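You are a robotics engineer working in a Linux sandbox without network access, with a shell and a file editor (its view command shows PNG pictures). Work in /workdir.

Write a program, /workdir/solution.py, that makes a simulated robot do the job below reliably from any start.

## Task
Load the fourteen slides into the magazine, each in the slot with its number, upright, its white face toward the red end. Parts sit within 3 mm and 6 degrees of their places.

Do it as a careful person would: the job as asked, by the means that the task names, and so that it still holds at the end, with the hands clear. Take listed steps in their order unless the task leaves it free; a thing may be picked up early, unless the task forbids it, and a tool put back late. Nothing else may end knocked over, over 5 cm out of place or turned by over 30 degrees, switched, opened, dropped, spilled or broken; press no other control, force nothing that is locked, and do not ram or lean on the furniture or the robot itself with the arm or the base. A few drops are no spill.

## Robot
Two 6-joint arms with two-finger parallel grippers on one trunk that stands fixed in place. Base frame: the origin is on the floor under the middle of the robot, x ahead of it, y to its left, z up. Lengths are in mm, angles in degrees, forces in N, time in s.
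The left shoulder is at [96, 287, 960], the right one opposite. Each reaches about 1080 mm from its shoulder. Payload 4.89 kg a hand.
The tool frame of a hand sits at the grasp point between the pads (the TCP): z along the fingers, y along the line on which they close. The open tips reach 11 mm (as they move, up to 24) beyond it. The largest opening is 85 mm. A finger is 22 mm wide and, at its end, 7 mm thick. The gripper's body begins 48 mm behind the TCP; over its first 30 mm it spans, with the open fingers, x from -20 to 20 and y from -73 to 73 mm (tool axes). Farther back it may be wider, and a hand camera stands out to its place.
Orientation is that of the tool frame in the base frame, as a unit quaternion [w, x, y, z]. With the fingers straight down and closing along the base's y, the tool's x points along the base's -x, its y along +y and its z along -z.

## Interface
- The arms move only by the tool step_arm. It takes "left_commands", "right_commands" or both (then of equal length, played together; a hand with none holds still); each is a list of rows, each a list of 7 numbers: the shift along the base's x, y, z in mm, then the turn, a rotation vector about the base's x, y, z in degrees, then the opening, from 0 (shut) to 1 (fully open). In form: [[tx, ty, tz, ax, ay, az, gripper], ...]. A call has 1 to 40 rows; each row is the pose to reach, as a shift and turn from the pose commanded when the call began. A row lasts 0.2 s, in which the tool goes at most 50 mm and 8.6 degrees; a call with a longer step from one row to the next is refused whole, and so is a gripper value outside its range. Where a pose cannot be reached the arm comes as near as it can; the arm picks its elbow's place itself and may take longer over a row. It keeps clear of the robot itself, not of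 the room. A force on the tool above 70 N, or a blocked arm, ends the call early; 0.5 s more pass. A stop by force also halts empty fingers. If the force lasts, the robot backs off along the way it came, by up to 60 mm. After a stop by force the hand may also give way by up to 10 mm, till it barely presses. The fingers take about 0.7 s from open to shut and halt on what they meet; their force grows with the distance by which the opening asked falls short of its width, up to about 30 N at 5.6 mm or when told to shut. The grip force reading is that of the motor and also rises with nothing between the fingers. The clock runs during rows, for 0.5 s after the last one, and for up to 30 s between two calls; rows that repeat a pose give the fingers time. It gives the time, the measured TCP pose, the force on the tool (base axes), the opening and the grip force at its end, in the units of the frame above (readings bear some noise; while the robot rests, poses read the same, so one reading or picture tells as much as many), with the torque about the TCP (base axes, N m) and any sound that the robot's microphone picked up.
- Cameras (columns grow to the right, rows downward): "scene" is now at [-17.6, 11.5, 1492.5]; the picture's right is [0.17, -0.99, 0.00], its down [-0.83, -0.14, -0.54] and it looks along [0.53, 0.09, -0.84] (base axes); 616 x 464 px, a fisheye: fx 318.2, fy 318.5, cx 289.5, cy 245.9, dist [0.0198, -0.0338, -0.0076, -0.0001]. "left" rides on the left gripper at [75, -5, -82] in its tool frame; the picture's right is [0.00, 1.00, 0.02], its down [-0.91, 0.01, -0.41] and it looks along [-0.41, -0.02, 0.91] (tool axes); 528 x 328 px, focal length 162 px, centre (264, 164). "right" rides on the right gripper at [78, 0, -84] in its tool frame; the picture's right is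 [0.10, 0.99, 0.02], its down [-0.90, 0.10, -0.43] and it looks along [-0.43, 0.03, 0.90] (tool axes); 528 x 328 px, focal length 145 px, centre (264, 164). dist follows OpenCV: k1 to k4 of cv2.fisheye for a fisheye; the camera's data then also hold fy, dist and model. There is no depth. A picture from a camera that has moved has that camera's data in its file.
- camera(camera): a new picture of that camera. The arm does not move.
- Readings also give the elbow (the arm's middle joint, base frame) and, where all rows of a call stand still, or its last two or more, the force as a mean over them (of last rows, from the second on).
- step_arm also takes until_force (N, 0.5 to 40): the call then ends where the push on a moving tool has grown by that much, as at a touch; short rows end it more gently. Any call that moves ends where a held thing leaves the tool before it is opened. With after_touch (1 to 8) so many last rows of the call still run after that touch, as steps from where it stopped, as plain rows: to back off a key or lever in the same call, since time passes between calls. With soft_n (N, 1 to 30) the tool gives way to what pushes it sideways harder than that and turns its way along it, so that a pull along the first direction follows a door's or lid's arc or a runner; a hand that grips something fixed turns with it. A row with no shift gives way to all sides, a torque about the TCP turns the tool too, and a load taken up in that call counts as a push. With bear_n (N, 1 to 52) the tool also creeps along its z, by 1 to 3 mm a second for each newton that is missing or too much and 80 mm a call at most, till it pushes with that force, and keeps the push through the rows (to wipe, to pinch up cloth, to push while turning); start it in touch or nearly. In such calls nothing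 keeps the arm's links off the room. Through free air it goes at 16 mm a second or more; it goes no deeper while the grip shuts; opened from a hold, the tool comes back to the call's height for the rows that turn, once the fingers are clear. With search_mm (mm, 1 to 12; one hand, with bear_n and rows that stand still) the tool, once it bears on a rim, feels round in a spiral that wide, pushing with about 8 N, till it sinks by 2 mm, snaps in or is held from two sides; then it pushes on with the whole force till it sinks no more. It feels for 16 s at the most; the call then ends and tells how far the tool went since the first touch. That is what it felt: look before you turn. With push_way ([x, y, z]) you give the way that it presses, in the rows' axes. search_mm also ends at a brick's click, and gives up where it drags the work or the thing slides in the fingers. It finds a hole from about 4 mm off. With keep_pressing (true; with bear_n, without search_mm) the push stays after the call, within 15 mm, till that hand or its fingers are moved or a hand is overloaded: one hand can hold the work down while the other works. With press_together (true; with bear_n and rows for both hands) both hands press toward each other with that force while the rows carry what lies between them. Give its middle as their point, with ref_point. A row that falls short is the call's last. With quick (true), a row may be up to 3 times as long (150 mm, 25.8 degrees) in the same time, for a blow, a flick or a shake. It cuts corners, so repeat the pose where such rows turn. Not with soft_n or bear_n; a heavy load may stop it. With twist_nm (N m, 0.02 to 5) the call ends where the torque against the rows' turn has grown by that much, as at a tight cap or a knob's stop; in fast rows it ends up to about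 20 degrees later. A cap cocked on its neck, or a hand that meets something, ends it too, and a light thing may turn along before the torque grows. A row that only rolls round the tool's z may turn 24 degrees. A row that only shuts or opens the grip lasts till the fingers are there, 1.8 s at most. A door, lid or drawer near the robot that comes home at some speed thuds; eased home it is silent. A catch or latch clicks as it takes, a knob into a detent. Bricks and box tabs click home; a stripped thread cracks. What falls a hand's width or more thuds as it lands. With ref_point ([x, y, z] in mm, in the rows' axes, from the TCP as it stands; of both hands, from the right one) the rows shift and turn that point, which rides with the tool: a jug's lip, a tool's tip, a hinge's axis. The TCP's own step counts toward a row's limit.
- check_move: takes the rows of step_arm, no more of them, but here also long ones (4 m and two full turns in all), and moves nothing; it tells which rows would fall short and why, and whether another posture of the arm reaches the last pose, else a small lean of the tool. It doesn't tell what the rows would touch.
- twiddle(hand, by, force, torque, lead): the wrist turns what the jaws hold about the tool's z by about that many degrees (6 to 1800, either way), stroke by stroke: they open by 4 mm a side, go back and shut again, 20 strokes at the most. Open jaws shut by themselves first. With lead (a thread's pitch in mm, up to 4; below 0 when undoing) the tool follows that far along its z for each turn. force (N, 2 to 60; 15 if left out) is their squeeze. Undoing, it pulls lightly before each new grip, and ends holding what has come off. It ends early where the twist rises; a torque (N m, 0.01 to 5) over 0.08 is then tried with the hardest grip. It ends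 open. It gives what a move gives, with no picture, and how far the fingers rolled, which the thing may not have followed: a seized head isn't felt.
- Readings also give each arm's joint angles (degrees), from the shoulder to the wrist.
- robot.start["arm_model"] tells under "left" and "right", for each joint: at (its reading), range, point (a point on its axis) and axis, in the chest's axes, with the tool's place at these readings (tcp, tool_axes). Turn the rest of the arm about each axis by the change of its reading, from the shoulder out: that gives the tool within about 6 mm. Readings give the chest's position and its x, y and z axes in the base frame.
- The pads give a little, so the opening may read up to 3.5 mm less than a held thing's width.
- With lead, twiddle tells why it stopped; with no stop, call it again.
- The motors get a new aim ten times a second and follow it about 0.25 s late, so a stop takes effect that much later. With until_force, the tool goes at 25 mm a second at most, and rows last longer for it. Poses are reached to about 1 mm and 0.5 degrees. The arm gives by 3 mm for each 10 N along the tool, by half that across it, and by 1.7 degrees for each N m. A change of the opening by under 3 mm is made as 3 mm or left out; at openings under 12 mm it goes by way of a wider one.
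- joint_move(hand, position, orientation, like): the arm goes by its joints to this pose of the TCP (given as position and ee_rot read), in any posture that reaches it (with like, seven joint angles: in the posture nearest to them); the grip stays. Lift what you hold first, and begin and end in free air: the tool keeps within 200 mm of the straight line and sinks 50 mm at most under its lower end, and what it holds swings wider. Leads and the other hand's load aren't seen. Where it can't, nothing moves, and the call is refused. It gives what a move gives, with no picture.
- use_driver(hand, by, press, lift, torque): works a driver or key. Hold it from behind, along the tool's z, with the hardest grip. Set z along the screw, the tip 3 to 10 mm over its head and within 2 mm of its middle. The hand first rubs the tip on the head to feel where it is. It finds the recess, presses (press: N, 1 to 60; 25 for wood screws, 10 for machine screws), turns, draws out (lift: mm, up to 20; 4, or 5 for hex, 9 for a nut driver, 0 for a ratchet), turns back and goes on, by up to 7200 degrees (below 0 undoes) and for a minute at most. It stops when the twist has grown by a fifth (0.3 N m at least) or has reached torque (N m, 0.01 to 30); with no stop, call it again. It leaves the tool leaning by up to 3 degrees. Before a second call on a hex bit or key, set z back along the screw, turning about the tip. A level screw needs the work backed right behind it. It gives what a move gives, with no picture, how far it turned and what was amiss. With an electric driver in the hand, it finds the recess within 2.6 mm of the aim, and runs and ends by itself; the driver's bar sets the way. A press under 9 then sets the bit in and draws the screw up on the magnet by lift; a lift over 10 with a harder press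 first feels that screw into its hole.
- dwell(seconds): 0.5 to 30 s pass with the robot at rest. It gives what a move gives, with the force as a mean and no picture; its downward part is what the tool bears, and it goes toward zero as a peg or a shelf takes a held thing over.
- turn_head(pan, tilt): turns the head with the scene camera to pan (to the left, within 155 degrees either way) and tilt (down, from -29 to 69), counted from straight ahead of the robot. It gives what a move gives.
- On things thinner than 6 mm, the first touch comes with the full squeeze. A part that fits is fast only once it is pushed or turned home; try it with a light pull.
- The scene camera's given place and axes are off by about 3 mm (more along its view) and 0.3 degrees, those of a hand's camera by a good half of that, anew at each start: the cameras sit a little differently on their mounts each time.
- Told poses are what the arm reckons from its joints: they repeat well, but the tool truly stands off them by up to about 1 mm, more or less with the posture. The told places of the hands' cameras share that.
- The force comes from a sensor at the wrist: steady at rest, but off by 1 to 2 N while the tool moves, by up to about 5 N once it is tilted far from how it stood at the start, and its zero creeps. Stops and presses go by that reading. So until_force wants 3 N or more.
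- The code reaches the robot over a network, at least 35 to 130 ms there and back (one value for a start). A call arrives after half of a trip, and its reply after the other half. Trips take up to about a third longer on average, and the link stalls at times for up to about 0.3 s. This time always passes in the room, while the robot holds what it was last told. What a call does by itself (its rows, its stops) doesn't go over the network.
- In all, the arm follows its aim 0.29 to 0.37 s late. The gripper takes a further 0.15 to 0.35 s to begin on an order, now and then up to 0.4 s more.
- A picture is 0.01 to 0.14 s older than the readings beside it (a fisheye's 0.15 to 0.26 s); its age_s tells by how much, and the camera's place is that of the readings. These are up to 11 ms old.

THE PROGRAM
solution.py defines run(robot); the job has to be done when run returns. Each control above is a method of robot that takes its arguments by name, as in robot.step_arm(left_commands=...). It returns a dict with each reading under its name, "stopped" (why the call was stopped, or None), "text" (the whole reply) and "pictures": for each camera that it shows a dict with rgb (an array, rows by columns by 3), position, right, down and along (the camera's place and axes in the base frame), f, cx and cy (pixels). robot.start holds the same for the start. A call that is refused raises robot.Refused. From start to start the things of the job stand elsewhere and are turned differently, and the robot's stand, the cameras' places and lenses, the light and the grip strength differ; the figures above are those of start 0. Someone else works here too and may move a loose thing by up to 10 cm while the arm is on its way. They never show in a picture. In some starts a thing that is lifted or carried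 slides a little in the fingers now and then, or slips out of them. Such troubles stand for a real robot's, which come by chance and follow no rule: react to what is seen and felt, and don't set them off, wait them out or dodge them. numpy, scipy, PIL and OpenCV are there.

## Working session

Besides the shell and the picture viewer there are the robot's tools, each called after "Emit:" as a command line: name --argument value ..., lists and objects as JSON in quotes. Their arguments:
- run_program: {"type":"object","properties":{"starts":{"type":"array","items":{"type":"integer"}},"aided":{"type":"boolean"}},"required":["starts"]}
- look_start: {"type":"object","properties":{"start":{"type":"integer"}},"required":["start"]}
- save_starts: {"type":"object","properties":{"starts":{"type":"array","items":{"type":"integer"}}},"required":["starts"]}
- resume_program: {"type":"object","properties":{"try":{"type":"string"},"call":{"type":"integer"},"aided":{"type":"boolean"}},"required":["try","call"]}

Start 0 reads:
clock: 0.0
left_position: [598.0, 428.4, 1024.3]
left_ee_rot: [0.0, 0.0, 1.0, 0.0]
left_ft_force: [0.0, 0.0, 0.0]
left_ft_torque: [0.0, 0.0, 0.0]
left_width: 85.3
left_grip_force: 0.0
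left_joint angles: [-15.3, 6.3, 0.0, 100.9, 107.2, 90.0, -15.3]
left_elbow: [107.0, 425.9, 1382.0]
right_position: [441.6, -496.8, 1012.3]
right_ee_rot: [0.0, 0.001, 1.0, 0.0]
right_ft_force: [0.0, 0.0, 0.0]
right_ft_torque: [0.0, 0.0, 0.0]
right_width: 85.3
right_grip_force: 0.0
right_joint angles: [-31.5, -14.8, 0.0, 122.2, 107.3, 90.0, -31.4]
right_elbow: [-29.0, -356.9, 1371.2]
chest position: [-0.0, 0.1, 960.0]
chest axes: [[1.0, 0.0, 0.0], [0.0, 1.0, 0.0], [0.0, 0.0, 1.0]]
head pan, tilt: [9.6, 57.5]
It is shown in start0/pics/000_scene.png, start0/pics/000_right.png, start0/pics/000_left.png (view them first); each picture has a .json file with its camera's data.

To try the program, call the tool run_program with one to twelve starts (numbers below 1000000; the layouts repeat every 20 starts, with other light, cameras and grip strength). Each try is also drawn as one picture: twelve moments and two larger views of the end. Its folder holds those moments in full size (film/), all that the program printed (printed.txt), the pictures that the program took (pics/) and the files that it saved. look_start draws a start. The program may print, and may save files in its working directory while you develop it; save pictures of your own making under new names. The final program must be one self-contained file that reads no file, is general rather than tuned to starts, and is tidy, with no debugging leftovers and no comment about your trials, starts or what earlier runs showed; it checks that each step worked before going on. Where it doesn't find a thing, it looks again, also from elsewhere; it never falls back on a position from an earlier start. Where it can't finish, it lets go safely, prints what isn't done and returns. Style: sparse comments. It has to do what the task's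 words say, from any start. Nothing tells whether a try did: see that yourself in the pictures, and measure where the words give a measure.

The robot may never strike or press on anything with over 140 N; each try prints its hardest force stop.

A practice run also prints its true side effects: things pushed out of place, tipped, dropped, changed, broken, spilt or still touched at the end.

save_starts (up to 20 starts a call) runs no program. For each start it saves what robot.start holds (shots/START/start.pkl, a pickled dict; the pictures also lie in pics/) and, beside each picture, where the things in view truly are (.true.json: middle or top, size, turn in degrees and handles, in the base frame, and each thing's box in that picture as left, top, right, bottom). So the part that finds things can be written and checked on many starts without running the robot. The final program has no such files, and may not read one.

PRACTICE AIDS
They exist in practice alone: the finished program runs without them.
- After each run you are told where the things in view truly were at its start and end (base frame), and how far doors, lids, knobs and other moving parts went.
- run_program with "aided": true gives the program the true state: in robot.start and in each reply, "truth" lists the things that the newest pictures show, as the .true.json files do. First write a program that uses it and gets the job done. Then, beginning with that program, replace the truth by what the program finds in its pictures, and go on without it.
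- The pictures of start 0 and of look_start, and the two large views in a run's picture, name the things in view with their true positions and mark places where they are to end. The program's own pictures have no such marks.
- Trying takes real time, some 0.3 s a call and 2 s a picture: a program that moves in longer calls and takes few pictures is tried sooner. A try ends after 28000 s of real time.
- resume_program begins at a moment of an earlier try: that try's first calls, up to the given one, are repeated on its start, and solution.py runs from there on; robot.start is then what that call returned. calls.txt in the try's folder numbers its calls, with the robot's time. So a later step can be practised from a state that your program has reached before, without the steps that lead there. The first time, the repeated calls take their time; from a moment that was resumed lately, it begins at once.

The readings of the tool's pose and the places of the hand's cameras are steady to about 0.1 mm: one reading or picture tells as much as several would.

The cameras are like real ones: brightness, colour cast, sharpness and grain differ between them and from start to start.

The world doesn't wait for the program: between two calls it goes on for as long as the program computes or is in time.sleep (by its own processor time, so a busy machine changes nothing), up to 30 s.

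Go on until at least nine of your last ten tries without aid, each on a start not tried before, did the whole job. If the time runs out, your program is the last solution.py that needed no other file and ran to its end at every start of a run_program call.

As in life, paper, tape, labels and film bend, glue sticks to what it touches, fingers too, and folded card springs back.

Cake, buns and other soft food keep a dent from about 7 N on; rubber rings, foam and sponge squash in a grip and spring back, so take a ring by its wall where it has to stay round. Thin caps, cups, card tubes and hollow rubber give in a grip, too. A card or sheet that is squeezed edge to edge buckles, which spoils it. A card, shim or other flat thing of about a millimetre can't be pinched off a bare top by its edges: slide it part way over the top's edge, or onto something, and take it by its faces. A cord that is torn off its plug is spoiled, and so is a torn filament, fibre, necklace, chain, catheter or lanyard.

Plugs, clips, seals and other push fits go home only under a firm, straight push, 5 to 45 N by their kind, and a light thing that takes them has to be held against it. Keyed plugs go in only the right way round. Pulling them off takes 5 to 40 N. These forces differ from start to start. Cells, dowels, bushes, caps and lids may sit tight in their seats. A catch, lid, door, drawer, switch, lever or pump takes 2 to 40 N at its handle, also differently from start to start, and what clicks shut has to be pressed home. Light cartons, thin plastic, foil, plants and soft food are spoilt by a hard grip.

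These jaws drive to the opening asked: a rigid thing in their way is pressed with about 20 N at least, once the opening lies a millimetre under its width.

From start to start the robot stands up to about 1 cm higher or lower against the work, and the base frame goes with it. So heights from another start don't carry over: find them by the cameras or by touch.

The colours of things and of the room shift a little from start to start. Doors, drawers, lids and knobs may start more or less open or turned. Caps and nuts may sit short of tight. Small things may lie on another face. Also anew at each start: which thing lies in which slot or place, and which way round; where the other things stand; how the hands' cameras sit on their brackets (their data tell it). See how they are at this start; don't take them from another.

```bash
cd /workdir && ls -laR . | head -50 && for f in start0/pics/*.json; do echo $f; cat $f; echo; done; nproc; python3 -c "import cv2, scipy, numpy; print(cv2.__version__, scipy.__version__, numpy.__version__)"
```

```text
.:
total 16
drwxr-xr-x  4 agent agent 4096 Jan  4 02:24 .
drwxr-xr-x 22 root  root  4096 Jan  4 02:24 ..
drwxr-xr-x  2 agent agent 4096 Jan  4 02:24 pics
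drwxr-xr-x  3 agent agent 4096 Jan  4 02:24 start0

./pics:
total 8
drwxr-xr-x 2 agent agent 4096 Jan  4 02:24 .
drwxr-xr-x 4 agent agent 4096 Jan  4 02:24 ..

./start0:
total 12
drwxr-xr-x 3 agent agent 4096 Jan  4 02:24 .
drwxr-xr-x 4 agent agent 4096 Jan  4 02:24 ..
drwxr-xr-x 2 agent agent 4096 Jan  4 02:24 pics

./start0/pics:
total 828
drwxr-xr-x 2 agent agent   4096 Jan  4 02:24 .
drwxr-xr-x 3 agent agent   4096 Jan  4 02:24 ..
-rw-r--r-- 1 agent agent    197 Jan  1  1970 000_left.json
-rw-r--r-- 1 agent agent 223055 Jan  1  1970 000_left.png
-rw-r--r-- 1 agent agent    197 Jan  1  1970 000_right.json
-rw-r--r-- 1 agent agent 202966 Jan  1  1970 000_right.png
-rw-r--r-- 1 agent agent    271 Jan  1  1970 000_scene.json
-rw-r--r-- 1 agent agent 396965 Jan  1  1970 000_scene.png
start0/pics/000_left.json
{"position": [524.0, 424.3, 1107.2], "right": [-0.0043, 0.9998, -0.0197], "down": [0.9107, 0.0119, 0.413], "along": [0.4132, -0.0162, -0.9105], "f": 161.7, "cx": 264.0, "cy": 164.0, "age_s": 0.025}
start0/pics/000_right.json
{"position": [363.1, -495.1, 1096.3], "right": [-0.1042, 0.9944, -0.0135], "down": [0.8962, 0.0998, 0.4323], "along": [0.4313, 0.033, -0.9016], "f": 145.1, "cx": 264.0, "cy": 164.0, "age_s": 0.033}
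start0/pics/000_scene.json
{"position": [-17.6, 11.5, 1492.5], "right": [0.1668, -0.986, 0.0], "down": [-0.832, -0.1407, -0.5366], "along": [0.5291, 0.0895, -0.8438], "f": 318.2, "cx": 289.5, "cy": 245.9, "fy": 318.5, "dist": [0.0198, -0.0338, -0.0076, -0.0001], "model": "fisheye", "age_s": 0.213}
2
4.12.0 1.16.1 2.3.5
```

View /workdir/start0/pics/000_scene.png

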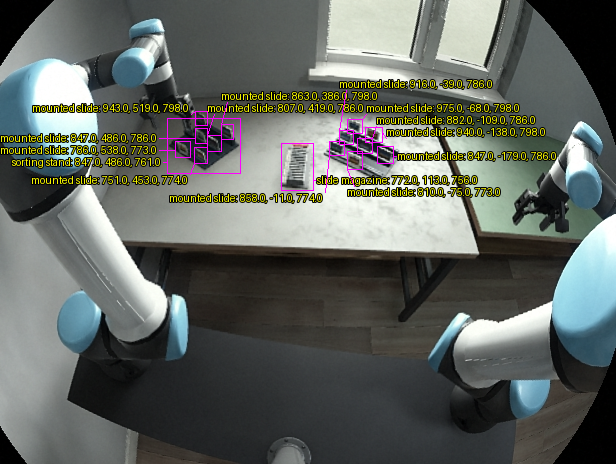

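View /workdir/start0/pics/000_right.png

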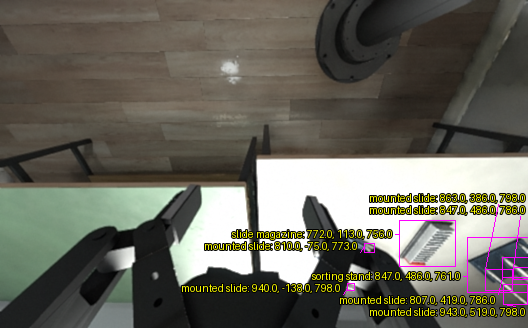

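View /workdir/start0/pics/000_left.png

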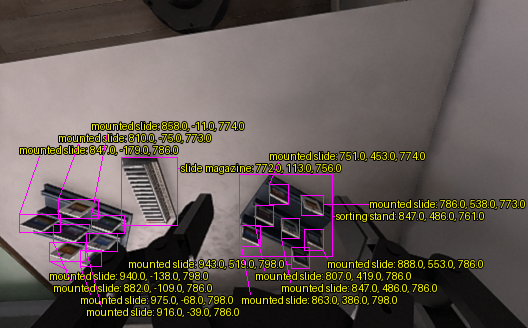

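Emit:
save_starts --starts '[0,1,2,3,4,5,6,7,8,9]'

```text
shots/0: start.pkl, pics/000_scene.true.json, pics/000_right.true.json, pics/000_left.true.json
shots/1: start.pkl, pics/000_scene.true.json, pics/000_right.true.json, pics/000_left.true.json
shots/2: start.pkl, pics/000_scene.true.json, pics/000_right.true.json, pics/000_left.true.json
shots/3: start.pkl, pics/000_scene.true.json, pics/000_right.true.json, pics/000_left.true.json
shots/4: start.pkl, pics/000_scene.true.json, pics/000_right.true.json, pics/000_left.true.json
shots/5: start.pkl, pics/000_scene.true.json, pics/000_right.true.json, pics/000_left.true.json
shots/6: start.pkl, pics/000_scene.true.json, pics/000_right.true.json, pics/000_left.true.json
shots/7: start.pkl, pics/000_scene.true.json, pics/000_right.true.json, pics/000_left.true.json
shots/8: start.pkl, pics/000_scene.true.json, pics/000_right.true.json, pics/000_left.true.json
shots/9: start.pkl, pics/000_scene.true.json, pics/000_right.true.json, pics/000_left.true.json
```

```bash
cd /workdir && cat shots/0/pics/000_scene.true.json; ls shots/0/pics; python3 -c "
import pickle
d=pickle.load(open('shots/0/start.pkl','rb'))
for k,v in d.items():
    if k=='pictures':
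        for c,p in v.items(): print(c,{a:(b.shape if a=='rgb' else b) for a,b in p.items()})
    else: print(k,repr(v))
"; free -g; pip list 2>/dev/null; fc-list | head -30
```

```text
{"time_s": 0.0, "things": [{"name": "slide magazine", "centre": [772.0, 113.0, 756.0], "size": [194.0, 88.0, 33.0], "yaw": -178.0, "tilt": 0, "foot_top_z": [739.0, 772.0], "box": [281, 143, 313, 190]}, {"name": "mounted slide", "centre": [940.0, -138.0, 798.0], "size": [50.0, 3.0, 50.0], "yaw": -117.0, "tilt": 0, "foot_top_z": [773.0, 823.0], "box": [365, 127, 382, 142]}, {"name": "mounted slide", "centre": [888.0, 553.0, 786.0], "size": [50.0, 3.0, 50.0], "yaw": 59.0, "tilt": 0, "foot_top_z": [761.0, 811.0]}, {"name": "mounted slide", "centre": [751.0, 453.0, 774.0], "size": [50.0, 3.0, 50.0], "yaw": 59.0, "tilt": 0, "foot_top_z": [749.0, 799.0], "box": [194, 147, 207, 163]}, {"name": "mounted slide", "centre": [882.0, -109.0, 786.0], "size": [50.0, 3.0, 50.0], "yaw": 63.0, "tilt": 0, "foot_top_z": [761.0, 811.0], "box": [357, 138, 372, 153]}, {"name": "mounted slide", "centre": [807.0, 419.0, 786.0], "size": [50.0, 3.0, 50.0], "yaw": 59.0, "tilt": 0, "foot_top_z": [761.0, 811.0], "box": [207, 135, 221, 151]}, {"name": "mounted slide", "centre": [786.0, 538.0, 773.0], "size": [50.0, 3.0, 50.0], "yaw": -115.0, "tilt": 0, "foot_top_z": [748.0, 798.0], "box": [175, 141, 190, 157]}, {"name": "mounted slide", "centre": [847.0, -179.0, 786.0], "size": [50.0, 3.0, 50.0], "yaw": 63.0, "tilt": 0, "foot_top_z": [761.0, 811.0], "box": [377, 146, 393, 163]}, {"name": "mounted slide", "centre": [943.0, 519.0, 798.0], "size": [50.0, 3.0, 50.0], "yaw": 59.0, "tilt": 0, "foot_top_z": [773.0, 823.0], "box": [195, 111, 207, 125]}, {"name": "mounted slide", "centre": [847.0, 486.0, 786.0], "size": [50.0, 3.0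, 50.0], "yaw": -121.0, "tilt": 0, "foot_top_z": [761.0, 811.0], "box": [195, 128, 207, 143]}, {"name": "mounted slide", "centre": [810.0, -75.0, 773.0], "size": [50.0, 3.0, 50.0], "yaw": -114.0, "tilt": 0, "foot_top_z": [748.0, 798.0], "box": [347, 151, 362, 169]}, {"name": "mounted slide", "centre": [863.0, 386.0, 798.0], "size": [50.0, 3.0, 50.0], "yaw": 59.0, "tilt": 0, "foot_top_z": [773.0, 823.0], "box": [221, 124, 233, 139]}, {"name": "mounted slide", "centre": [975.0, -68.0, 798.0], "size": [50.0, 3.0, 50.0], "yaw": -116.0, "tilt": 0, "foot_top_z": [773.0, 823.0], "box": [347, 119, 362, 133]}, {"name": "mounted slide", "centre": [916.0, -39.0, 786.0], "size": [50.0, 3.0, 50.0], "yaw": -116.0, "tilt": 0, "foot_top_z": [761.0, 811.0], "box": [339, 130, 353, 144]}, {"name": "mounted slide", "centre": [858.0, -11.0, 774.0], "size": [50.0, 3.0, 50.0], "yaw": 64.0, "tilt": 0, "foot_top_z": [749.0, 799.0], "box": [329, 141, 344, 155]}, {"name": "sorting stand", "centre": [847.0, 486.0, 761.0], "size": [230.0, 170.0, 44.0], "yaw": -121.0, "tilt": 0, "foot_top_z": [739.0, 783.0], "box": [167, 118, 240, 173]}]}000_left.json
000_left.png
000_left.true.json
000_right.json
000_right.png
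000_right.true.json
000_scene.json
000_scene.png
000_scene.true.json
stopped None
text 'clock: 0.0\nleft_position: [598.0, 428.4, 1024.3]\nleft_ee_rot: [0.0, 0.0, 1.0, 0.0]\nleft_ft_force: [0.0, 0.0, 0.0]\nleft_ft_torque: [0.0, 0.0, 0.0]\nleft_width: 85.3\nleft_grip_force: 0.0\nleft_joint angles: [-15.3, 6.3, 0.0, 100.9, 107.2, 90.0, -15.3]\nleft_elbow: [107.0, 425.9, 1382.0]\nright_position: [441.6, -496.8, 1012.3]\nright_ee_rot: [0.0, 0.001, 1.0, 0.0]\nright_ft_force: [0.0, 0.0, 0.0]\nright_ft_torque: [0.0, 0.0, 0.0]\nright_width: 85.3\nright_grip_force: 0.0\nright_joint angles: [-31.5, -14.8, 0.0, 122.2, 107.3, 90.0, -31.4]\nright_elbow: [-29.0, -356.9, 1371.2]\nchest position: [-0.0, 0.1, 960.0]\nchest axes: [[1.0, 0.0, 0.0], [0.0, 1.0, 0.0], [0.0, 0.0, 1.0]]\nhead pan, tilt: [9.6, 57.5]'
clock 0.0
left_position [598.0, 428.4, 1024.3]
left_ee_rot [0.0, 0.0, 1.0, 0.0]
left_ft_force [0.0, 0.0, 0.0]
left_ft_torque [0.0, 0.0, 0.0]
left_width 85.3
left_grip_force 0.0
left_joint angles [-15.3, 6.3, 0.0, 100.9, 107.2, 90.0, -15.3]
left_elbow [107.0, 425.9, 1382.0]
right_position [441.6, -496.8, 1012.3]
right_ee_rot [0.0, 0.001, 1.0, 0.0]
right_ft_force [0.0, 0.0, 0.0]
right_ft_torque [0.0, 0.0, 0.0]
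right_width 85.3
right_grip_force 0.0
right_joint angles [-31.5, -14.8, 0.0, 122.2, 107.3, 90.0, -31.4]
right_elbow [-29.0, -356.9, 1371.2]
chest position [-0.0, 0.1, 960.0]
chest axes [[1.0, 0.0, 0.0], [0.0, 1.0, 0.0], [0.0, 0.0, 1.0]]
head pan, tilt [9.6, 57.5]
scene {'position': array([ -17.6,   11.5, 1492.5]), 'right': array([ 0.1668, -0.986 ,  0.    ]), 'down': array([-0.832 , -0.1407, -0.5366]), 'along': array([ 0.5291,  0.0895, -0.8438]), 'f': 318.2, 'cx': 289.5, 'cy': 245.9, 'fy': 318.5, 'dist': array([ 0.0198, -0.0338, -0.0076, -0.0001]), 'model': 'fisheye', 'age_s': 0.213, 'rgb': (464, 616, 3)}
right {'position': array([ 363.1, -495.1, 1096.3]), 'right': array([-0.1042,  0.9944, -0.0135]), 'down': array([0.8962, 0.0998, 0.4323]), 'along': array([ 0.4313,  0.033 , -0.9016]), 'f': 145.1, 'cx': 264.0, 'cy': 164.0, 'age_s': 0.033, 'rgb': (328, 528, 3)}
left {'position': array([ 524. ,  424.3, 1107.2]), 'right': array([-0.0043,  0.9998, -0.0197]), 'down': array([0.9107, 0.0119, 0.413 ]), 'along': array([ 0.4132, -0.0162, -0.9105]), 'f': 161.7, 'cx': 264.0, 'cy': 164.0, 'age_s': 0.025, 'rgb': (328, 528, 3)}
arm_model {'left': {'at': [-15.32, 6.31, 0.0, 100.89, 107.19, 90.0, -15.31], 'range': [[-170.0, 170.0], [-95.0, 112.0], [0.0, 0.0], [2.0, 164.0], [-66.0, 273.0], [-170.0, 170.0], [-175.0, 175.0]], 'point': [[60.0, 420.0, 0.0], [96.5, 286.9, 0.0], [96.5, 286.9, 0.0], [106.9, 425.6, 422.4], [468.1, 524.5, 306.5], [501.6, 402.0, 306.5], [598.0, 428.4, 206.5]], 'axis': [[0.0, 0.0, -1.0], [-0.2641, 0.9645, 0.0], [0.0, 0.0, 0.0], [-0.2641, 0.9645, 0.0], [0.2641, -0.9645, 0.0], [0.9645, 0.2641, -0.0003], [0.0003, 0.0, 1.0]], 'slides': [False, False, False, False, False, False, False], 'tcp': [598.0, 428.4, 64.4], 'tool_axes': [[-1.0, -0.0001, 0.0003], [-0.0001, 1.0, 0.0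], [-0.0003, 0.0, -1.0]]}, 'right': {'at': [-31.51, -14.84, 0.0, 122.15, 107.34, 90.02, -31.43], 'range': [[-170.0, 170.0], [-95.0, 112.0], [0.0, 0.0], [2.0, 164.0], [-66.0, 273.0], [-170.0, 170.0], [-175.0, 175.0]], 'point': [[60.0, -420.0, 0.0], [132.1, -302.4, 0.0], [132.1, -302.4, 0.0], [-29.2, -357.1, 410.8], [289.9, -552.7, 294.2], [356.3, -444.5, 294.2], [441.5, -496.8, 194.2]], 'axis': [[0.0, 0.0, 1.0], [0.5226, 0.8525, 0.0], [0.0, 0.0, 0.0], [0.5226, 0.8525, 0.0], [-0.5226, -0.8525, 0.0], [-0.8525, 0.5226, -0.0004], [0.0002, -0.0006, -1.0]], 'slides': [False, False, False, False, False, False, False], 'tcp': [441.6, -496.9, 52.2], 'tool_axes': [[-1.0, 0.0014, -0.0002], [0.0014, 1.0, -0.0006], [0.0002, -0.0006, -1.0]]}}
               total        used        free      shared  buff/cache   available
Mem:               3           0           3           0           0           3
Swap:              0           0           0bash: fc-list: command not found
```

View /workdir/shots/0/pics/000_scene.png

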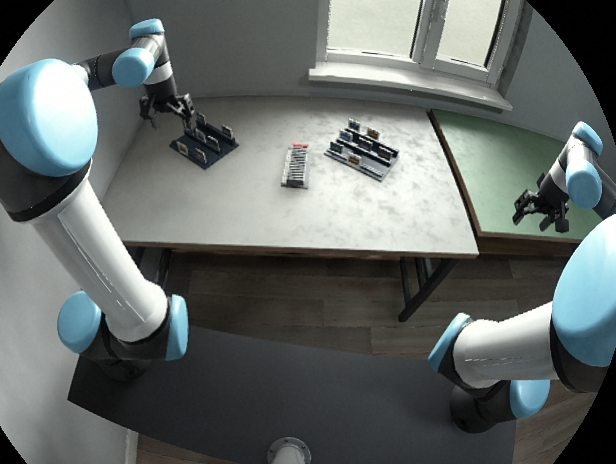

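```bash
cd /workdir && python3 -c "
import json,cv2,numpy as np,pickle
ims=[]
for s in range(10):
    th={}
    for c in ['scene','left','right']:
        for t in json.load(open(f'shots/{s}/pics/000_{c}.true.json'))['things']:
            th[(t['name'],tuple(t['centre']))]=t
    d=pickle.load(open(f'shots/{s}/start.pkl','rb'))
    print('---',s,d['left_position'],d['right_position'],d['left_ee_rot'],d['right_ee_rot'],d['head pan, tilt'],[d['pictures'][c]['f'] for c in ['scene','left','right']])
    for t in th.values():
        if t['name']!='mounted slide': print({k:v for k,v in t.items() if k!='box'})
    print([(t['centre'],t['yaw'],t['tilt']) for t in th.values() if t['name']=='mounted slide'])
    im=cv2.imread(f'shots/{s}/pics/000_scene.png')
    ims.append(im)
cv2.imwrite('m1.png',np.vstack([np.hstack(ims[0:3]),np.hstack(ims[3:6]),np.hstack(ims[6:9])]))
"; python3 -m pip list 2>/dev/null; which gcc g++ cc; ls /usr/share/fonts -R | head
```

```text
--- 0 [598.0, 428.4, 1024.3] [441.6, -496.8, 1012.3] [0.0, 0.0, 1.0, 0.0] [0.0, 0.001, 1.0, 0.0] [9.6, 57.5] [318.2, 161.7, 145.1]
{'name': 'slide magazine', 'centre': [772.0, 113.0, 756.0], 'size': [194.0, 88.0, 33.0], 'yaw': -178.0, 'tilt': 0, 'foot_top_z': [739.0, 772.0]}
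{'name': 'sorting stand', 'centre': [847.0, 486.0, 761.0], 'size': [230.0, 170.0, 44.0], 'yaw': -121.0, 'tilt': 0, 'foot_top_z': [739.0, 783.0]}
[([940.0, -138.0, 798.0], -117.0, 0), ([888.0, 553.0, 786.0], 59.0, 0), ([751.0, 453.0, 774.0], 59.0, 0), ([882.0, -109.0, 786.0], 63.0, 0), ([807.0, 419.0, 786.0], 59.0, 0), ([786.0, 538.0, 773.0], -115.0, 0), ([847.0, -179.0, 786.0], 63.0, 0), ([943.0, 519.0, 798.0], 59.0, 0), ([847.0, 486.0, 786.0], -121.0, 0), ([810.0, -75.0, 773.0], -114.0, 0), ([863.0, 386.0, 798.0], 59.0, 0), ([975.0, -68.0, 798.0], -116.0, 0), ([916.0, -39.0, 786.0], -116.0, 0), ([858.0, -11.0, 774.0], 64.0, 0)]
--- 1 [515.4, 218.3, 1038.6] [546.2, -128.5, 1082.1] [0.0, 0.0, 1.0, 0.0] [0.001, 0.0, 1.0, 0.0] [8.2, 46.5] [342.0, 153.6, 151.4]
{'name': 'slide magazine', 'centre': [639.0, 47.0, 754.0], 'size': [194.0, 88.0, 33.0], 'yaw': -166.0, 'tilt': 0, 'foot_top_z': [737.0, 770.0]}
{'name': 'sorting stand', 'centre': [714.0, 337.0, 759.0], 'size': [230.0, 170.0, 44.0], 'yaw': -89.0, 'tilt': 0, 'foot_top_z': [737.0, 781.0]}
[([650.0, 258.0, 772.0], 91.0, 0), ([685.0, -275.0, 784.0], 67.0, 0), ([717.0, -204.0, 784.0], 67.0, 0), ([712.0, 415.0, 784.0], -89.0, 0), ([777.0, 416.0, 796.0], -89.0, 0), ([714.0, 337.0, 784.0], 91.0, 0), ([696.0, -117.0, 771.0], -110.0, 0), ([807.0, -159.0, 796.0], 66.0, 0), ([748.0, -132.0, 784.0], 66.0, 0), ([776.0, -230.0, 796.0], 66.0, 0), ([634.0, 318.0, 771.0], 93.0, 0), ([780.0, 260.0, 796.0], 90.0, 0), ([715.0, 259.0, 784.0], -90.0, 0), ([647.0, -165.0, 771.0], 58.0, 0)]
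--- 2 [577.0, 271.5, 1063.8] [661.1, -216.1, 979.5] [0.0, 0.0, 1.0, 0.0] [0.0, 0.0, 1.0, 0.0] [-9.3, 57.0] [327.0, 142.3, 161.4]
{'name': 'slide magazine', 'centre': [609.0, 61.0, 749.0], 'size': [194.0, 88.0, 33.0], 'yaw': 3.0, 'tilt': 0, 'foot_top_z': [733.0, 766.0]}
{'name': 'sorting stand', 'centre': [634.0, -181.0, 755.0], 'size': [230.0, 170.0, 44.0], 'yaw': -131.0, 'tilt': 0, 'foot_top_z': [733.0, 777.0]}
[([777.0, 191.0, 780.0], -70.0, 0), ([634.0, -181.0, 780.0], 49.0, 0), ([583.0, -241.0, 780.0], -131.0, 0), ([722.0, 337.0, 780.0], -70.0, 0), ([592.0, -151.0, 767.0], 58.0, 0), ([625.0, -72.0, 767.0], 43.0, 0), ([734.0, -165.0, 792.0], -131.0, 0), ([783.0, 360.0, 792.0], 110.0, 0), ([677.0, 236.0, 767.0], -71.0, 0), ([683.0, -224.0, 792.0], -131.0, 0), ([728.0, 176.0, 767.0], 108.0, 0), ([838.0, 214.0, 792.0], -70.0, 0), ([750.0, 264.0, 780.0], 110.0, 0), ([685.0, -122.0, 780.0], -131.0, 0)]
--- 3 [587.2, 240.2, 1001.9] [727.1, -303.8, 994.1] [-0.001, 0.0, 1.0, -0.001] [0.0, 0.0, 1.0, 0.0] [-5.6, 43.5] [337.0, 147.4, 147.6]
{'name': 'slide magazine', 'centre': [743.0, 70.0, 765.0], 'size': [194.0, 88.0, 33.0], 'yaw': 8.0, 'tilt': 0, 'foot_top_z': [748.0, 781.0]}
{'name': 'sorting stand', 'centre': [838.0, -190.0, 770.0], 'size': [230.0, 170.0, 44.0], 'yaw': -100.0, 'tilt': 0, 'foot_top_z': [748.0, 792.0]}
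[([763.0, -174.0, 782.0], 85.0, 0), ([820.0, 262.0, 795.0], 100.0, 0), ([777.0, -93.0, 782.0], 80.0, 0), ([838.0, -190.0, 795.0], -101.0, 0), ([730.0, 331.0, 782.0], -83.0, 0), ([756.0, 251.0, 783.0], -80.0, 0), ([916.0, -126.0, 807.0], 79.0, 0), ([857.0, 427.0, 807.0], 100.0, 0), ([824.0, -267.0, 795.0], 80.0, 0), ([884.0, 274.0, 807.0], 100.0, 0), ([806.0, 339.0, 795.0], -80.0, 0), ([902.0, -202.0, 807.0], -100.0, 0), ([852.0, -114.0, 795.0], 80.0, 0), ([793.0, 416.0, 795.0], -80.0, 0)]
--- 4 [508.3, 323.1, 1060.8] [536.6, -161.5, 1014.5] [0.0, 0.0, 1.0, 0.001] [0.0, -0.001, 1.0, -0.001] [9.9, 46.7] [355.1, 154.6, 170.1]
{'name': 'slide magazine', 'centre': [662.0, 75.0, 749.0], 'size': [194.0, 88.0, 33.0], 'yaw': -165.0, 'tilt': 0, 'foot_top_z': [733.0, 766.0]}
{'name': 'sorting stand', 'centre': [755.0, -196.0, 755.0], 'size': [230.0, 170.0, 44.0], 'yaw': -91.0, 'tilt': 0, 'foot_top_z': [733.0, 777.0]}
[([788.0, 406.0, 792.0], 113.0, 0), ([699.0, 283.0, 768.0], 113.0, 0), ([729.0, 380.0, 780.0], 113.0, 0), ([723.0, 203.0, 767.0], -67.0, 0), ([790.0, 237.0, 780.0], 113.0, 0), ([759.0, 309.0, 780.0], -66.0, 0), ([849.0, 262.0, 792.0], 113.0, 0), ([706.0, -193.0, 767.0], -96.0, 0), ([820.0, -197.0, 792.0], -91.0, 0), ([755.0, -196.0, 780.0], -91.0, 0), ([691.0, -118.0, 768.0], 90.0, 0), ([754.0, -274.0, 780.0], 89.0, 0), ([821.0, -119.0, 792.0], 89.0, 0), ([756.0, -118.0, 780.0], -91.0, 0)]
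--- 5 [567.7, 455.1, 1071.8] [557.9, -49.3, 1084.9] [0.0, 0.0, 1.0, 0.0] [0.0, 0.0, 1.0, 0.0] [14.1, 49.0] [336.8, 170.9, 169.4]
{'name': 'slide magazine', 'centre': [556.0, 162.0, 760.0], 'size': [194.0, 88.0, 33.0], 'yaw': 40.0, 'tilt': 0, 'foot_top_z': [744.0, 777.0]}
{'name': 'sorting stand', 'centre': [708.0, 450.0, 766.0], 'size': [230.0, 170.0, 44.0], 'yaw': -77.0, 'tilt': 0, 'foot_top_z': [744.0, 788.0]}
[([659.0, 435.0, 778.0], 93.0, 0), ([675.0, 367.0, 778.0], 97.0, 0), ([789.0, 388.0, 803.0], -77.0, 0), ([691.0, 526.0, 791.0], 103.0, 0), ([726.0, 373.0, 791.0], 103.0, 0), ([754.0, 540.0, 803.0], 103.0, 0), ([708.0, 450.0, 791.0], -77.0, 0), ([654.0, 20.0, 778.0], 104.0, 0), ([781.0, -29.0, 803.0], -79.0, 0), ([667.0, -61.0, 778.0], 96.0, 0), ([702.0, 35.0, 791.0], -79.0, 0), ([718.0, -41.0, 791.0], -79.0, 0), ([766.0, 48.0, 803.0], 101.0, 0), ([733.0, -118.0, 791.0], -79.0, 0)]
--- 6 [592.7, 522.2, 1010.8] [558.6, -41.9, 1058.1] [0.0, 0.0, 1.0, 0.0] [0.0, 0.0, 1.0, 0.001] [10.3, 47.1] [351.5, 139.6, 159.5]
{'name': 'slide magazine', 'centre': [634.0, 104.0, 753.0], 'size': [194.0, 88.0, 33.0], 'yaw': 88.0, 'tilt': 0, 'foot_top_z': [736.0, 769.0]}
{'name': 'sorting stand', 'centre': [706.0, 359.0, 758.0], 'size': [230.0, 170.0, 44.0], 'yaw': -87.0, 'tilt': 0, 'foot_top_z': [736.0, 780.0]}
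[([740.0, -93.0, 795.0], 81.0, 0), ([706.0, 359.0, 783.0], 93.0, 0), ([767.0, 440.0, 795.0], -87.0, 0), ([655.0, 342.0, 770.0], -89.0, 0), ([710.0, 281.0, 783.0], 93.0, 0), ([775.0, 284.0, 795.0], 93.0, 0), ([676.0, -83.0, 783.0], -99.0, 0), ([599.0, -149.0, 771.0], 81.0, 0), ([602.0, -71.0, 770.0], 80.0, 0), ([702.0, 437.0, 783.0], -87.0, 0), ([663.0, -160.0, 783.0], 81.0, 0), ([658.0, 268.0, 770.0], -83.0, 0), ([727.0, -170.0, 795.0], -99.0, 0), ([651.0, -237.0, 783.0], -99.0, 0)]
--- 7 [509.8, 233.1, 1073.8] [609.8, -129.2, 1061.6] [0.0, 0.0, 1.0, 0.0] [0.001, -0.001, 1.0, 0.0] [12.9, 46.3] [337.8, 138.5, 149.9]
{'name': 'slide magazine', 'centre': [605.0, 92.0, 747.0], 'size': [194.0, 88.0, 33.0], 'yaw': -9.0, 'tilt': 0, 'foot_top_z': [731.0, 763.0]}
{'name': 'sorting stand', 'centre': [681.0, -185.0, 753.0], 'size': [230.0, 170.0, 44.0], 'yaw': -48.0, 'tilt': 0, 'foot_top_z': [731.0, 775.0]}
[([713.0, 390.0, 790.0], 73.0, 0), ([532.0, 291.0, 765.0], 78.0, 0), ([650.0, 408.0, 778.0], 73.0, 0), ([628.0, 334.0, 778.0], 73.0, 0), ([668.0, 240.0, 790.0], -107.0, 0), ([606.0, 259.0, 778.0], 73.0, 0), ([577.0, 340.0, 765.0], -101.0, 0), ([677.0, -84.0, 790.0], 132.0, 0), ([729.0, -142.0, 790.0], -48.0, 0), ([681.0, -185.0, 778.0], -48.0, 0), ([629.0, -127.0, 778.0], -48.0, 0), ([733.0, -243.0, 778.0], 132.0, 0), ([576.0, -181.0, 765.0], 130.0, 0), ([637.0, -213.0, 765.0], -45.0, 0)]
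--- 8 [504.7, 242.9, 1033.9] [628.1, -125.0, 1025.8] [-0.001, 0.002, 1.0, 0.0] [0.0, 0.0, 1.0, 0.0] [2.3, 43.8] [311.8, 161.7, 144.8]
{'name': 'slide magazine', 'centre': [703.0, 55.0, 766.0], 'size': [194.0, 88.0, 33.0], 'yaw': -9.0, 'tilt': 0, 'foot_top_z': [750.0, 782.0]}
{'name': 'sorting stand', 'centre': [828.0, -229.0, 772.0], 'size': [230.0, 170.0, 44.0], 'yaw': -91.0, 'tilt': 0, 'foot_top_z': [750.0, 794.0]}
[([941.0, 208.0, 809.0], 96.0, 0), ([830.0, -151.0, 797.0], -91.0, 0), ([812.0, 196.0, 785.0], 96.0, 0), ([749.0, -150.0, 784.0], -91.0, 0), ([753.0, -247.0, 784.0], -89.0, 0), ([828.0, -229.0, 797.0], -91.0, 0), ([926.0, 363.0, 809.0], -84.0, 0), ([893.0, -230.0, 809.0], -91.0, 0), ([789.0, 283.0, 784.0], 87.0, 0), ([862.0, 357.0, 797.0], -84.0, 0), ([827.0, -307.0, 797.0], 89.0, 0), ([877.0, 202.0, 797.0], -84.0, 0), ([895.0, -152.0, 809.0], 89.0, 0), ([869.0, 279.0, 797.0], 96.0, 0)]
--- 9 [567.8, 265.9, 1099.1] [544.3, -133.7, 1099.0] [0.0, 0.0, 1.0, 0.0] [0.0, 0.0, 1.0, 0.0] [7.8, 46.4] [344.5, 156.6, 161.2]
{'name': 'slide magazine', 'centre': [638.0, 38.0, 766.0], 'size': [194.0, 88.0, 33.0], 'yaw': 111.0, 'tilt': 0, 'foot_top_z': [750.0, 782.0]}
{'name': 'sorting stand', 'centre': [663.0, -196.0, 772.0], 'size': [230.0, 170.0, 44.0], 'yaw': -71.0, 'tilt': 0, 'foot_top_z': [750.0, 794.0]}
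[([674.0, 312.0, 784.0], 93.0, 0), ([691.0, 236.0, 784.0], 101.0, 0), ([700.0, 407.0, 797.0], 103.0, 0), ([718.0, 331.0, 797.0], 103.0, 0), ([763.0, 422.0, 809.0], 103.0, 0), ([799.0, 270.0, 809.0], -77.0, 0), ([735.0, 255.0, 797.0], -77.0, 0), ([638.0, -122.0, 797.0], -71.0, 0), ([663.0, -196.0, 797.0], -71.0, 0), ([565.0, -145.0, 784.0], -68.0, 0), ([700.0, -101.0, 809.0], 109.0, 0), ([688.0, -270.0, 797.0], 109.0, 0), ([591.0, -228.0, 784.0], -81.0, 0), ([725.0, -175.0, 809.0], 109.0, 0)]which: no gcc in (/usr/local/sbin:/usr/local/bin:/usr/sbin:/usr/bin:/sbin:/bin)
which: no g++ in (/usr/local/sbin:/usr/local/bin:/usr/sbin:/usr/bin:/sbin:/bin)
which: no cc in (/usr/local/sbin:/usr/local/bin:/usr/sbin:/usr/bin:/sbin:/bin)
ls: cannot access '/usr/share/fonts': No such file or directory
```

View /workdir/m1.png

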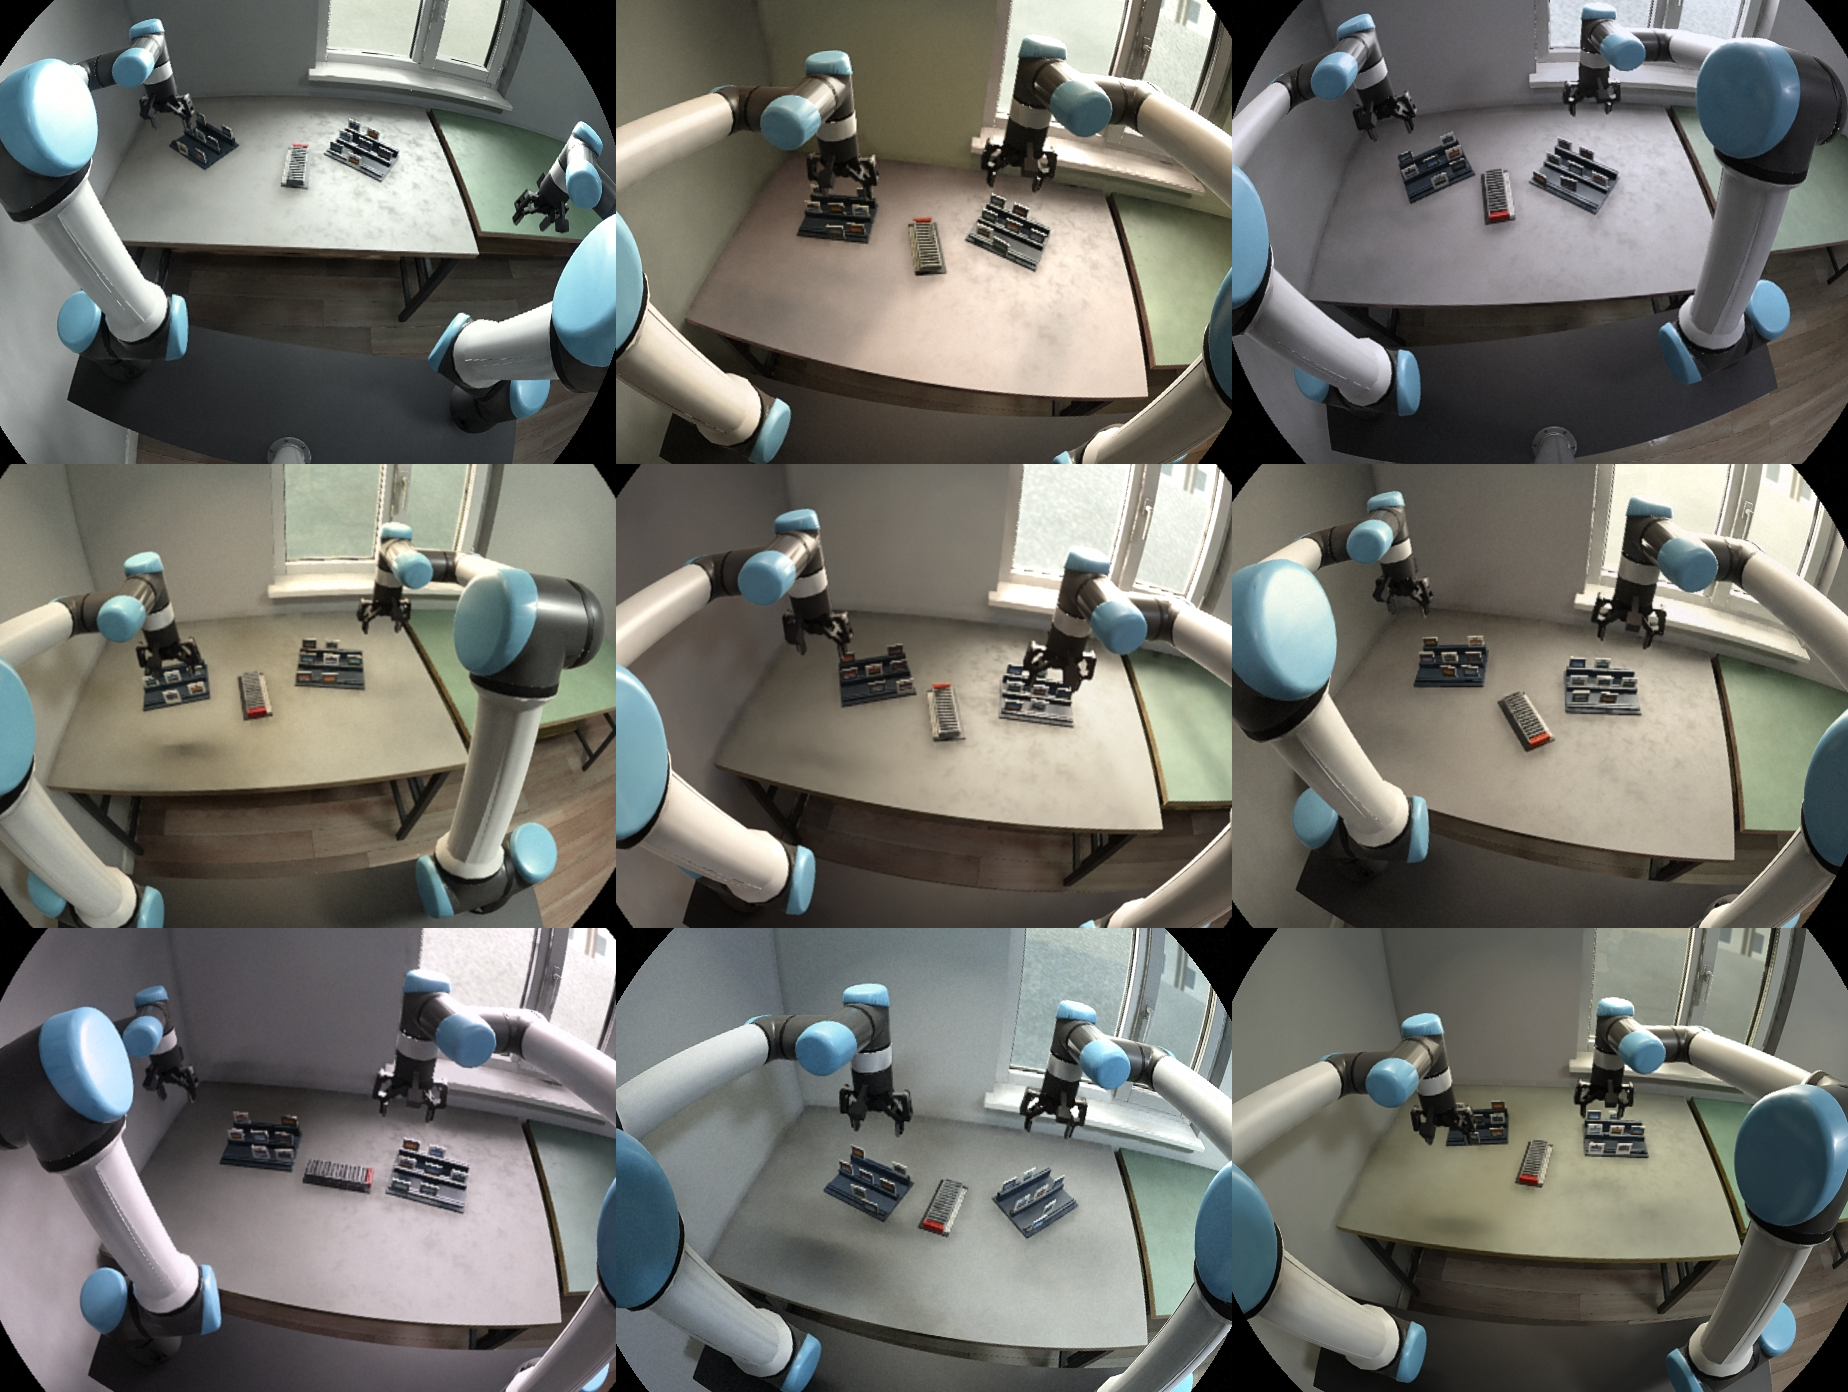

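```bash
mkdir -p /workdir/dev && cd /workdir && cat > dev/lib0.py <<'EOF'
import numpy as np, pickle, cv2
from scipy.spatial.transform import Rotation as Rot

def quatR(q): return Rot.from_quat([q[1],q[2],q[3],q[0]]).as_matrix()
def Rquat(R):
    q=Rot.from_matrix(R).as_quat(); return [q[3],q[0],q[1],q[2]]
def Rz(a): return Rot.from_euler('z',a,degrees=True).as_matrix()
DOWN=np.diag([-1.,1,-1])
def tool(yaw,pitch=0): return Rz(yaw)@Rot.from_euler('y',-pitch,degrees=True).as_matrix()@DOWN

class Bot:
    def __init__(s,robot):
        s.r=robot; s.last=robot.start; s.log=[]
        s.p={h:np.array(robot.start[h+'_position'],float) for h in ('left','right')}
        s.R={h:quatR(robot.start[h+'_ee_rot']) for h in ('left','right')}
        s.g={h:min(1.0,robot.start[h+'_width']/85) for h in ('left','right')}
    def rows(s,h,wps,step=45,turn=8):
        p0,R0=s.p[h],s.R[h]; out=[]; pa,Ra=p0,R0
        for p,R,g in wps:
            rv=Rot.from_matrix(R@Ra.T).as_rotvec()
            n=max(1,int(np.ceil(np.linalg.norm(p-pa)/step)),int(np.ceil(np.degrees(np.linalg.norm(rv))/turn)))
            for i in range(1,n+1):
                out.append((pa+(p-pa)*i/n,Rot.from_rotvec(rv*i/n).as_matrix()@Ra,g))
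            pa,Ra=p,R
        return out
    def go(s,h,p=None,R=None,g=None,step=45,hold=0,**kw):
        p=s.p[h] if p is None else np.array(p,float); R=s.R[h] if R is None else R; g=s.g[h] if g is None else g
        seq=s.rows(h,[(p,R,g)]*(1+hold),step)
        for k in range(0,len(seq),40):
            ch=seq[k:k+40]
            rows=[[*map(float,q-s.p[h]),*map(float,Rot.from_matrix(Q@s.R[h].T).as_rotvec(degrees=True)),float(gg)] for q,Q,gg in ch]
            r=s.r.step_arm(**{h+'_commands':rows},**kw)
            s.p[h],s.R[h],s.g[h]=ch[-1]; s.last=r
            if r['stopped']:
                print('STOP',r['stopped']); s.p[h]=np.array(r[h+'_position']); s.R[h]=quatR(r[h+'_ee_rot']); break
        return r
    def snap(s,c,tag=''):
        r=s.r.camera(camera=c); pic=dict(r['pictures'][c]); pic['tag']=tag; pic['cam']=c; pic['truth']=r.get('truth')
        pic['read']={k:v for k,v in s.last.items() if k not in('pictures','text','truth')}
        s.log.append(pic); return r
    def dump(s): pickle.dump(s.log,open('log.pkl','wb'))
EOF
cat > dev/ex1.py <<'EOF'
def run(robot):
    b=Bot(robot)
    T=robot.start['truth']
    print(T)
    mag=[t for t in T if t['name']=='slide magazine'][0]
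    st=[t for t in T if t['name']=='sorting stand'][0]
    h='left'
    c=np.array(mag['centre']); 
    r=b.go(h,c+[0,0,120],tool(mag['yaw']+180))
    print(r['text']); print(r.keys(), r['pictures'].keys())
    r=b.snap(h); print(r['text']); print(r.keys())
    b.go(h,c+[0,0,50]); b.snap(h)
    b.go(h,c+[0,0,50],tool(mag['yaw']+90)); b.snap(h)
    b.go(h,c+[0,0,150],tool(mag['yaw']+180))
    c=np.array(st['centre']); y=st['yaw']+90
    b.go(h,c+[0,0,180],tool(y)); b.snap(h)
    b.go(h,c+[0,0,100],tool(y)); b.snap(h)
    b.go(h,c+[-60,0,90],tool(y)); b.snap(h)
    b.go(h,c+[-60,0,90],tool(y,30)); b.snap(h)
    b.go(h,c+[0,0,90],tool(y,30)); b.snap(h)
    b.go(h,c+[0,0,100],tool(y)); 
    r=b.go(h,c+[0,0,100],tool(y-90)); b.snap(h)
    print(r['text'])
    b.dump()
EOF
cat dev/lib0.py dev/ex1.py > solution.py
```

```text
(no output)
```

Emit:
run_program --starts '[1]' --aided true

```text
start 1: the program ran to its end; ended at 21 s after 20 calls; force stops 0; side effects: none; picture: runs/002_start1/film.png
truly, at the start (base frame, mm): slide magazine middle [639.0, 47.0, 754.0], turned -166.0 degrees; mounted slide middle [650.0, 258.0, 772.0], turned 91.0 degrees; mounted slide middle [685.0, -275.0, 784.0], turned 67.0 degrees; mounted slide middle [717.0, -204.0, 784.0], turned 67.0 degrees; mounted slide middle [712.0, 415.0, 784.0], turned -89.0 degrees; mounted slide middle [777.0, 416.0, 796.0], turned -89.0 degrees; mounted slide middle [714.0, 337.0, 784.0], turned 91.0 degrees; mounted slide middle [696.0, -117.0, 771.0], turned -110.0 degrees; mounted slide middle [807.0, -159.0, 796.0], turned 66.0 degrees; mounted slide middle [748.0, -132.0, 784.0], turned 66.0 degrees; mounted slide middle [776.0, -230.0, 796.0], turned 66.0 degrees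; mounted slide middle [634.0, 318.0, 771.0], turned 93.0 degrees; mounted slide middle [780.0, 260.0, 796.0], turned 90.0 degrees; mounted slide middle [715.0, 259.0, 784.0], turned -90.0 degrees; mounted slide middle [647.0, -165.0, 771.0], turned 58.0 degrees; sorting stand middle [714.0, 337.0, 759.0], turned -89.0 degrees
truly, at the end (base frame, mm): slide magazine middle [639.0, 47.0, 754.0], turned -166.0 degrees; mounted slide middle [650.0, 258.0, 772.0], turned 91.0 degrees; mounted slide middle [685.0, -275.0, 784.0], turned 67.0 degrees; mounted slide middle [717.0, -204.0, 784.0], turned 67.0 degrees; mounted slide middle [712.0, 415.0, 784.0], turned -89.0 degrees; mounted slide middle [777.0, 416.0, 796.0], turned -89.0 degrees; mounted slide middle [714.0, 337.0, 784.0], turned 91.0 degrees; mounted slide middle [696.0, -117.0, 771.0], turned -110.0 degrees; mounted slide middle [807.0, -159.0, 796.0], turned 66.0 degrees; mounted slide middle [748.0, -132.0, 784.0], turned 66.0 degrees; mounted slide middle [776.0, -230.0, 796.0], turned 66.0 degrees; mounted slide middle [634.0, 318.0, 771.0], turned 93.0 degrees; mounted slide middle [780.0, 260.0, 796.0], turned 90.0 degrees; mounted slide middle [715.0, 259.0, 784.0], turned -90.0 degrees; mounted slide middle [647.0, -165.0, 771.0], turned 58.0 degrees; sorting stand middle [714.0, 337.0, 759.0], turned -89.0 degrees
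'mounted slide', 'centre': [715.0, 259.0, 784.0], 'size': [50.0, 3.0, 50.0], 'yaw': -90.0, 'tilt': 0, 'foot_top_z': [759.0, 809.0]}, {'name': 'mounted slide', 'centre': [647.0, -165.0, 771.0], 'size': [50.0, 3.0, 50.0], 'yaw': 58.0, 'tilt': 0, 'foot_top_z': [746.0, 796.0]}, {'name': 'sorting stand', 'centre': [714.0, 337.0, 759.0], 'size': [230.0, 170.0, 44.0], 'yaw': -89.0, 'tilt': 0, 'foot_top_z': [737.0, 781.0]}]
clock: 1.8
left_position: [638.6, 46.7, 873.8]
left_ee_rot: [0.001, -0.119, 0.993, 0.0]
left_ft_force: [-0.6, 0.4, 0.1]
left_ft_torque: [-0.08, -0.07, 0.0]
left_width: 85.2
left_grip_force: 0.0
left_joint angles: [21.6, 33.9, 0.0, 86.4, 120.3, 90.1, 35.4]
left_elbow: [278.0, 325.9, 1312.9]
right_position: [546.0, -128.5, 1082.3]
right_ee_rot: [0.001, 0.0, 1.0, 0.0]
right_ft_force: [-0.7, -0.2, 0.7]
right_ft_torque: [0.04, -0.09, -0.03]
right_width: 85.2
right_grip_force: 0.0
right_joint angles: [17.3, 8.5, 0.0, 89.7, 98.3, 90.0, 17.3]
right_elbow: [118.3, -395.0, 1380.0]
left joints allow a turn about the tool's z of: [210.0, -140.0]
chest position: [-0.2, 0.0, 960.1]
chest axes: [[1.0, -0.0001, 0.0002], [0.0001, 1.0, 0.0], [-0.0002, 0.0, 1.0]]
head pan, tilt: [8.2, 46.5]
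dict_keys(['stopped', 'text', 'clock', 'left_position', 'left_ee_rot', 'left_ft_force', 'left_ft_torque', 'left_width', 'left_grip_force', 'left_joint angles', 'left_elbow', 'right_position', 'right_ee_rot', 'right_ft_force', 'right_ft_torque', 'right_width', 'right_grip_force', 'right_joint angles', 'right_elbow', "left joints allow a turn about the tool's z of", 'chest position', 'chest axes', 'head pan, tilt', 'truth', 'pictures']) dict_keys([])
taken
dict_keys(['stopped', 'text', 'taken', 'truth', 'pictures'])
clock: 20.5
left_position: [714.5, 336.6, 859.3]
left_ee_rot: [0.001, 0.702, 0.713, -0.001]
left_ft_force: [-0.6, 1.3, -0.1]
left_ft_torque: [-0.18, -0.08, -0.02]
left_width: 85.2
left_grip_force: 0.0
left_joint angles: [-4.5, 31.5, 0.0, 92.8, 124.3, 89.9, -93.6]
left_elbow: [282.2, 429.9, 1321.8]
right_position: [546.3, -128.5, 1082.0]
right_ee_rot: [0.001, 0.0, 1.0, 0.0]
right_ft_force: [-0.7, -0.1, 0.2]
right_ft_torque: [-0.01, -0.06, -0.02]
right_width: 85.2
right_grip_force: 0.1
right_joint angles: [17.3, 8.5, 0.0, 89.7, 98.3, 90.0, 17.3]
right_elbow: [118.3, -395.0, 1380.0]
left joints allow a turn about the tool's z of: [80.0, -260.0]
chest position: [-0.0, 0.0, 960.1]
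chest axes: [[1.0, 0.0, 0.0], [0.0, 1.0, 0.0], [0.0, 0.0, 1.0]]
head pan, tilt: [8.2, 46.5]
```

```bash
cd /workdir; ls -R runs/002_start1; cat runs/002_start1/calls.txt | cut -c1-200; python3 -c "
import pickle,cv2,numpy as np
L=pickle.load(open('runs/002_start1/log.pkl','rb'))
ims=[p['rgb'][:,:,::-1] for p in L]
cv2.imwrite('m1.png',np.vstack([np.hstack(ims[0:3]),np.hstack(ims[3:6]),np.hstack(ims[6:9])]))
"
```

```text
runs/002_start1:
calls.txt
film
film.png
log.pkl
pics
printed.txt
solution.py

runs/002_start1/film:
00_0s.png
01_0s.png
02_6s.png
03_6s.png
04_6s.png
05_11s.png
06_11s.png
07_17s.png
08_17s.png
09_17s.png
10_21s.png
11_21s.png

runs/002_start1/pics:
000_left.json
000_left.png
000_right.json
000_right.png
000_scene.json
000_scene.png
002_left.json
002_left.png
004_left.json
004_left.png
007_left.json
007_left.png
011_left.json
011_left.png
013_left.json
013_left.png
015_left.json
015_left.png
017_left.json
017_left.png
019_left.json
019_left.png
023_left.json
023_left.png
1 1.8 s step_arm
2 1.9 s camera
3 2.9 s step_arm
4 3.0 s camera
5 6.0 s step_arm
6 6.1 s camera
7 9.1 s step_arm
8 11.2 s step_arm
9 11.2 s camera
10 12.3 s step_arm
11 12.3 s camera
12 13.4 s step_arm
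13 13.4 s camera
14 14.9 s step_arm
15 14.9 s camera
16 16.0 s step_arm
17 16.0 s camera
18 17.5 s step_arm
19 20.5 s step_arm
20 20.6 s camera
```

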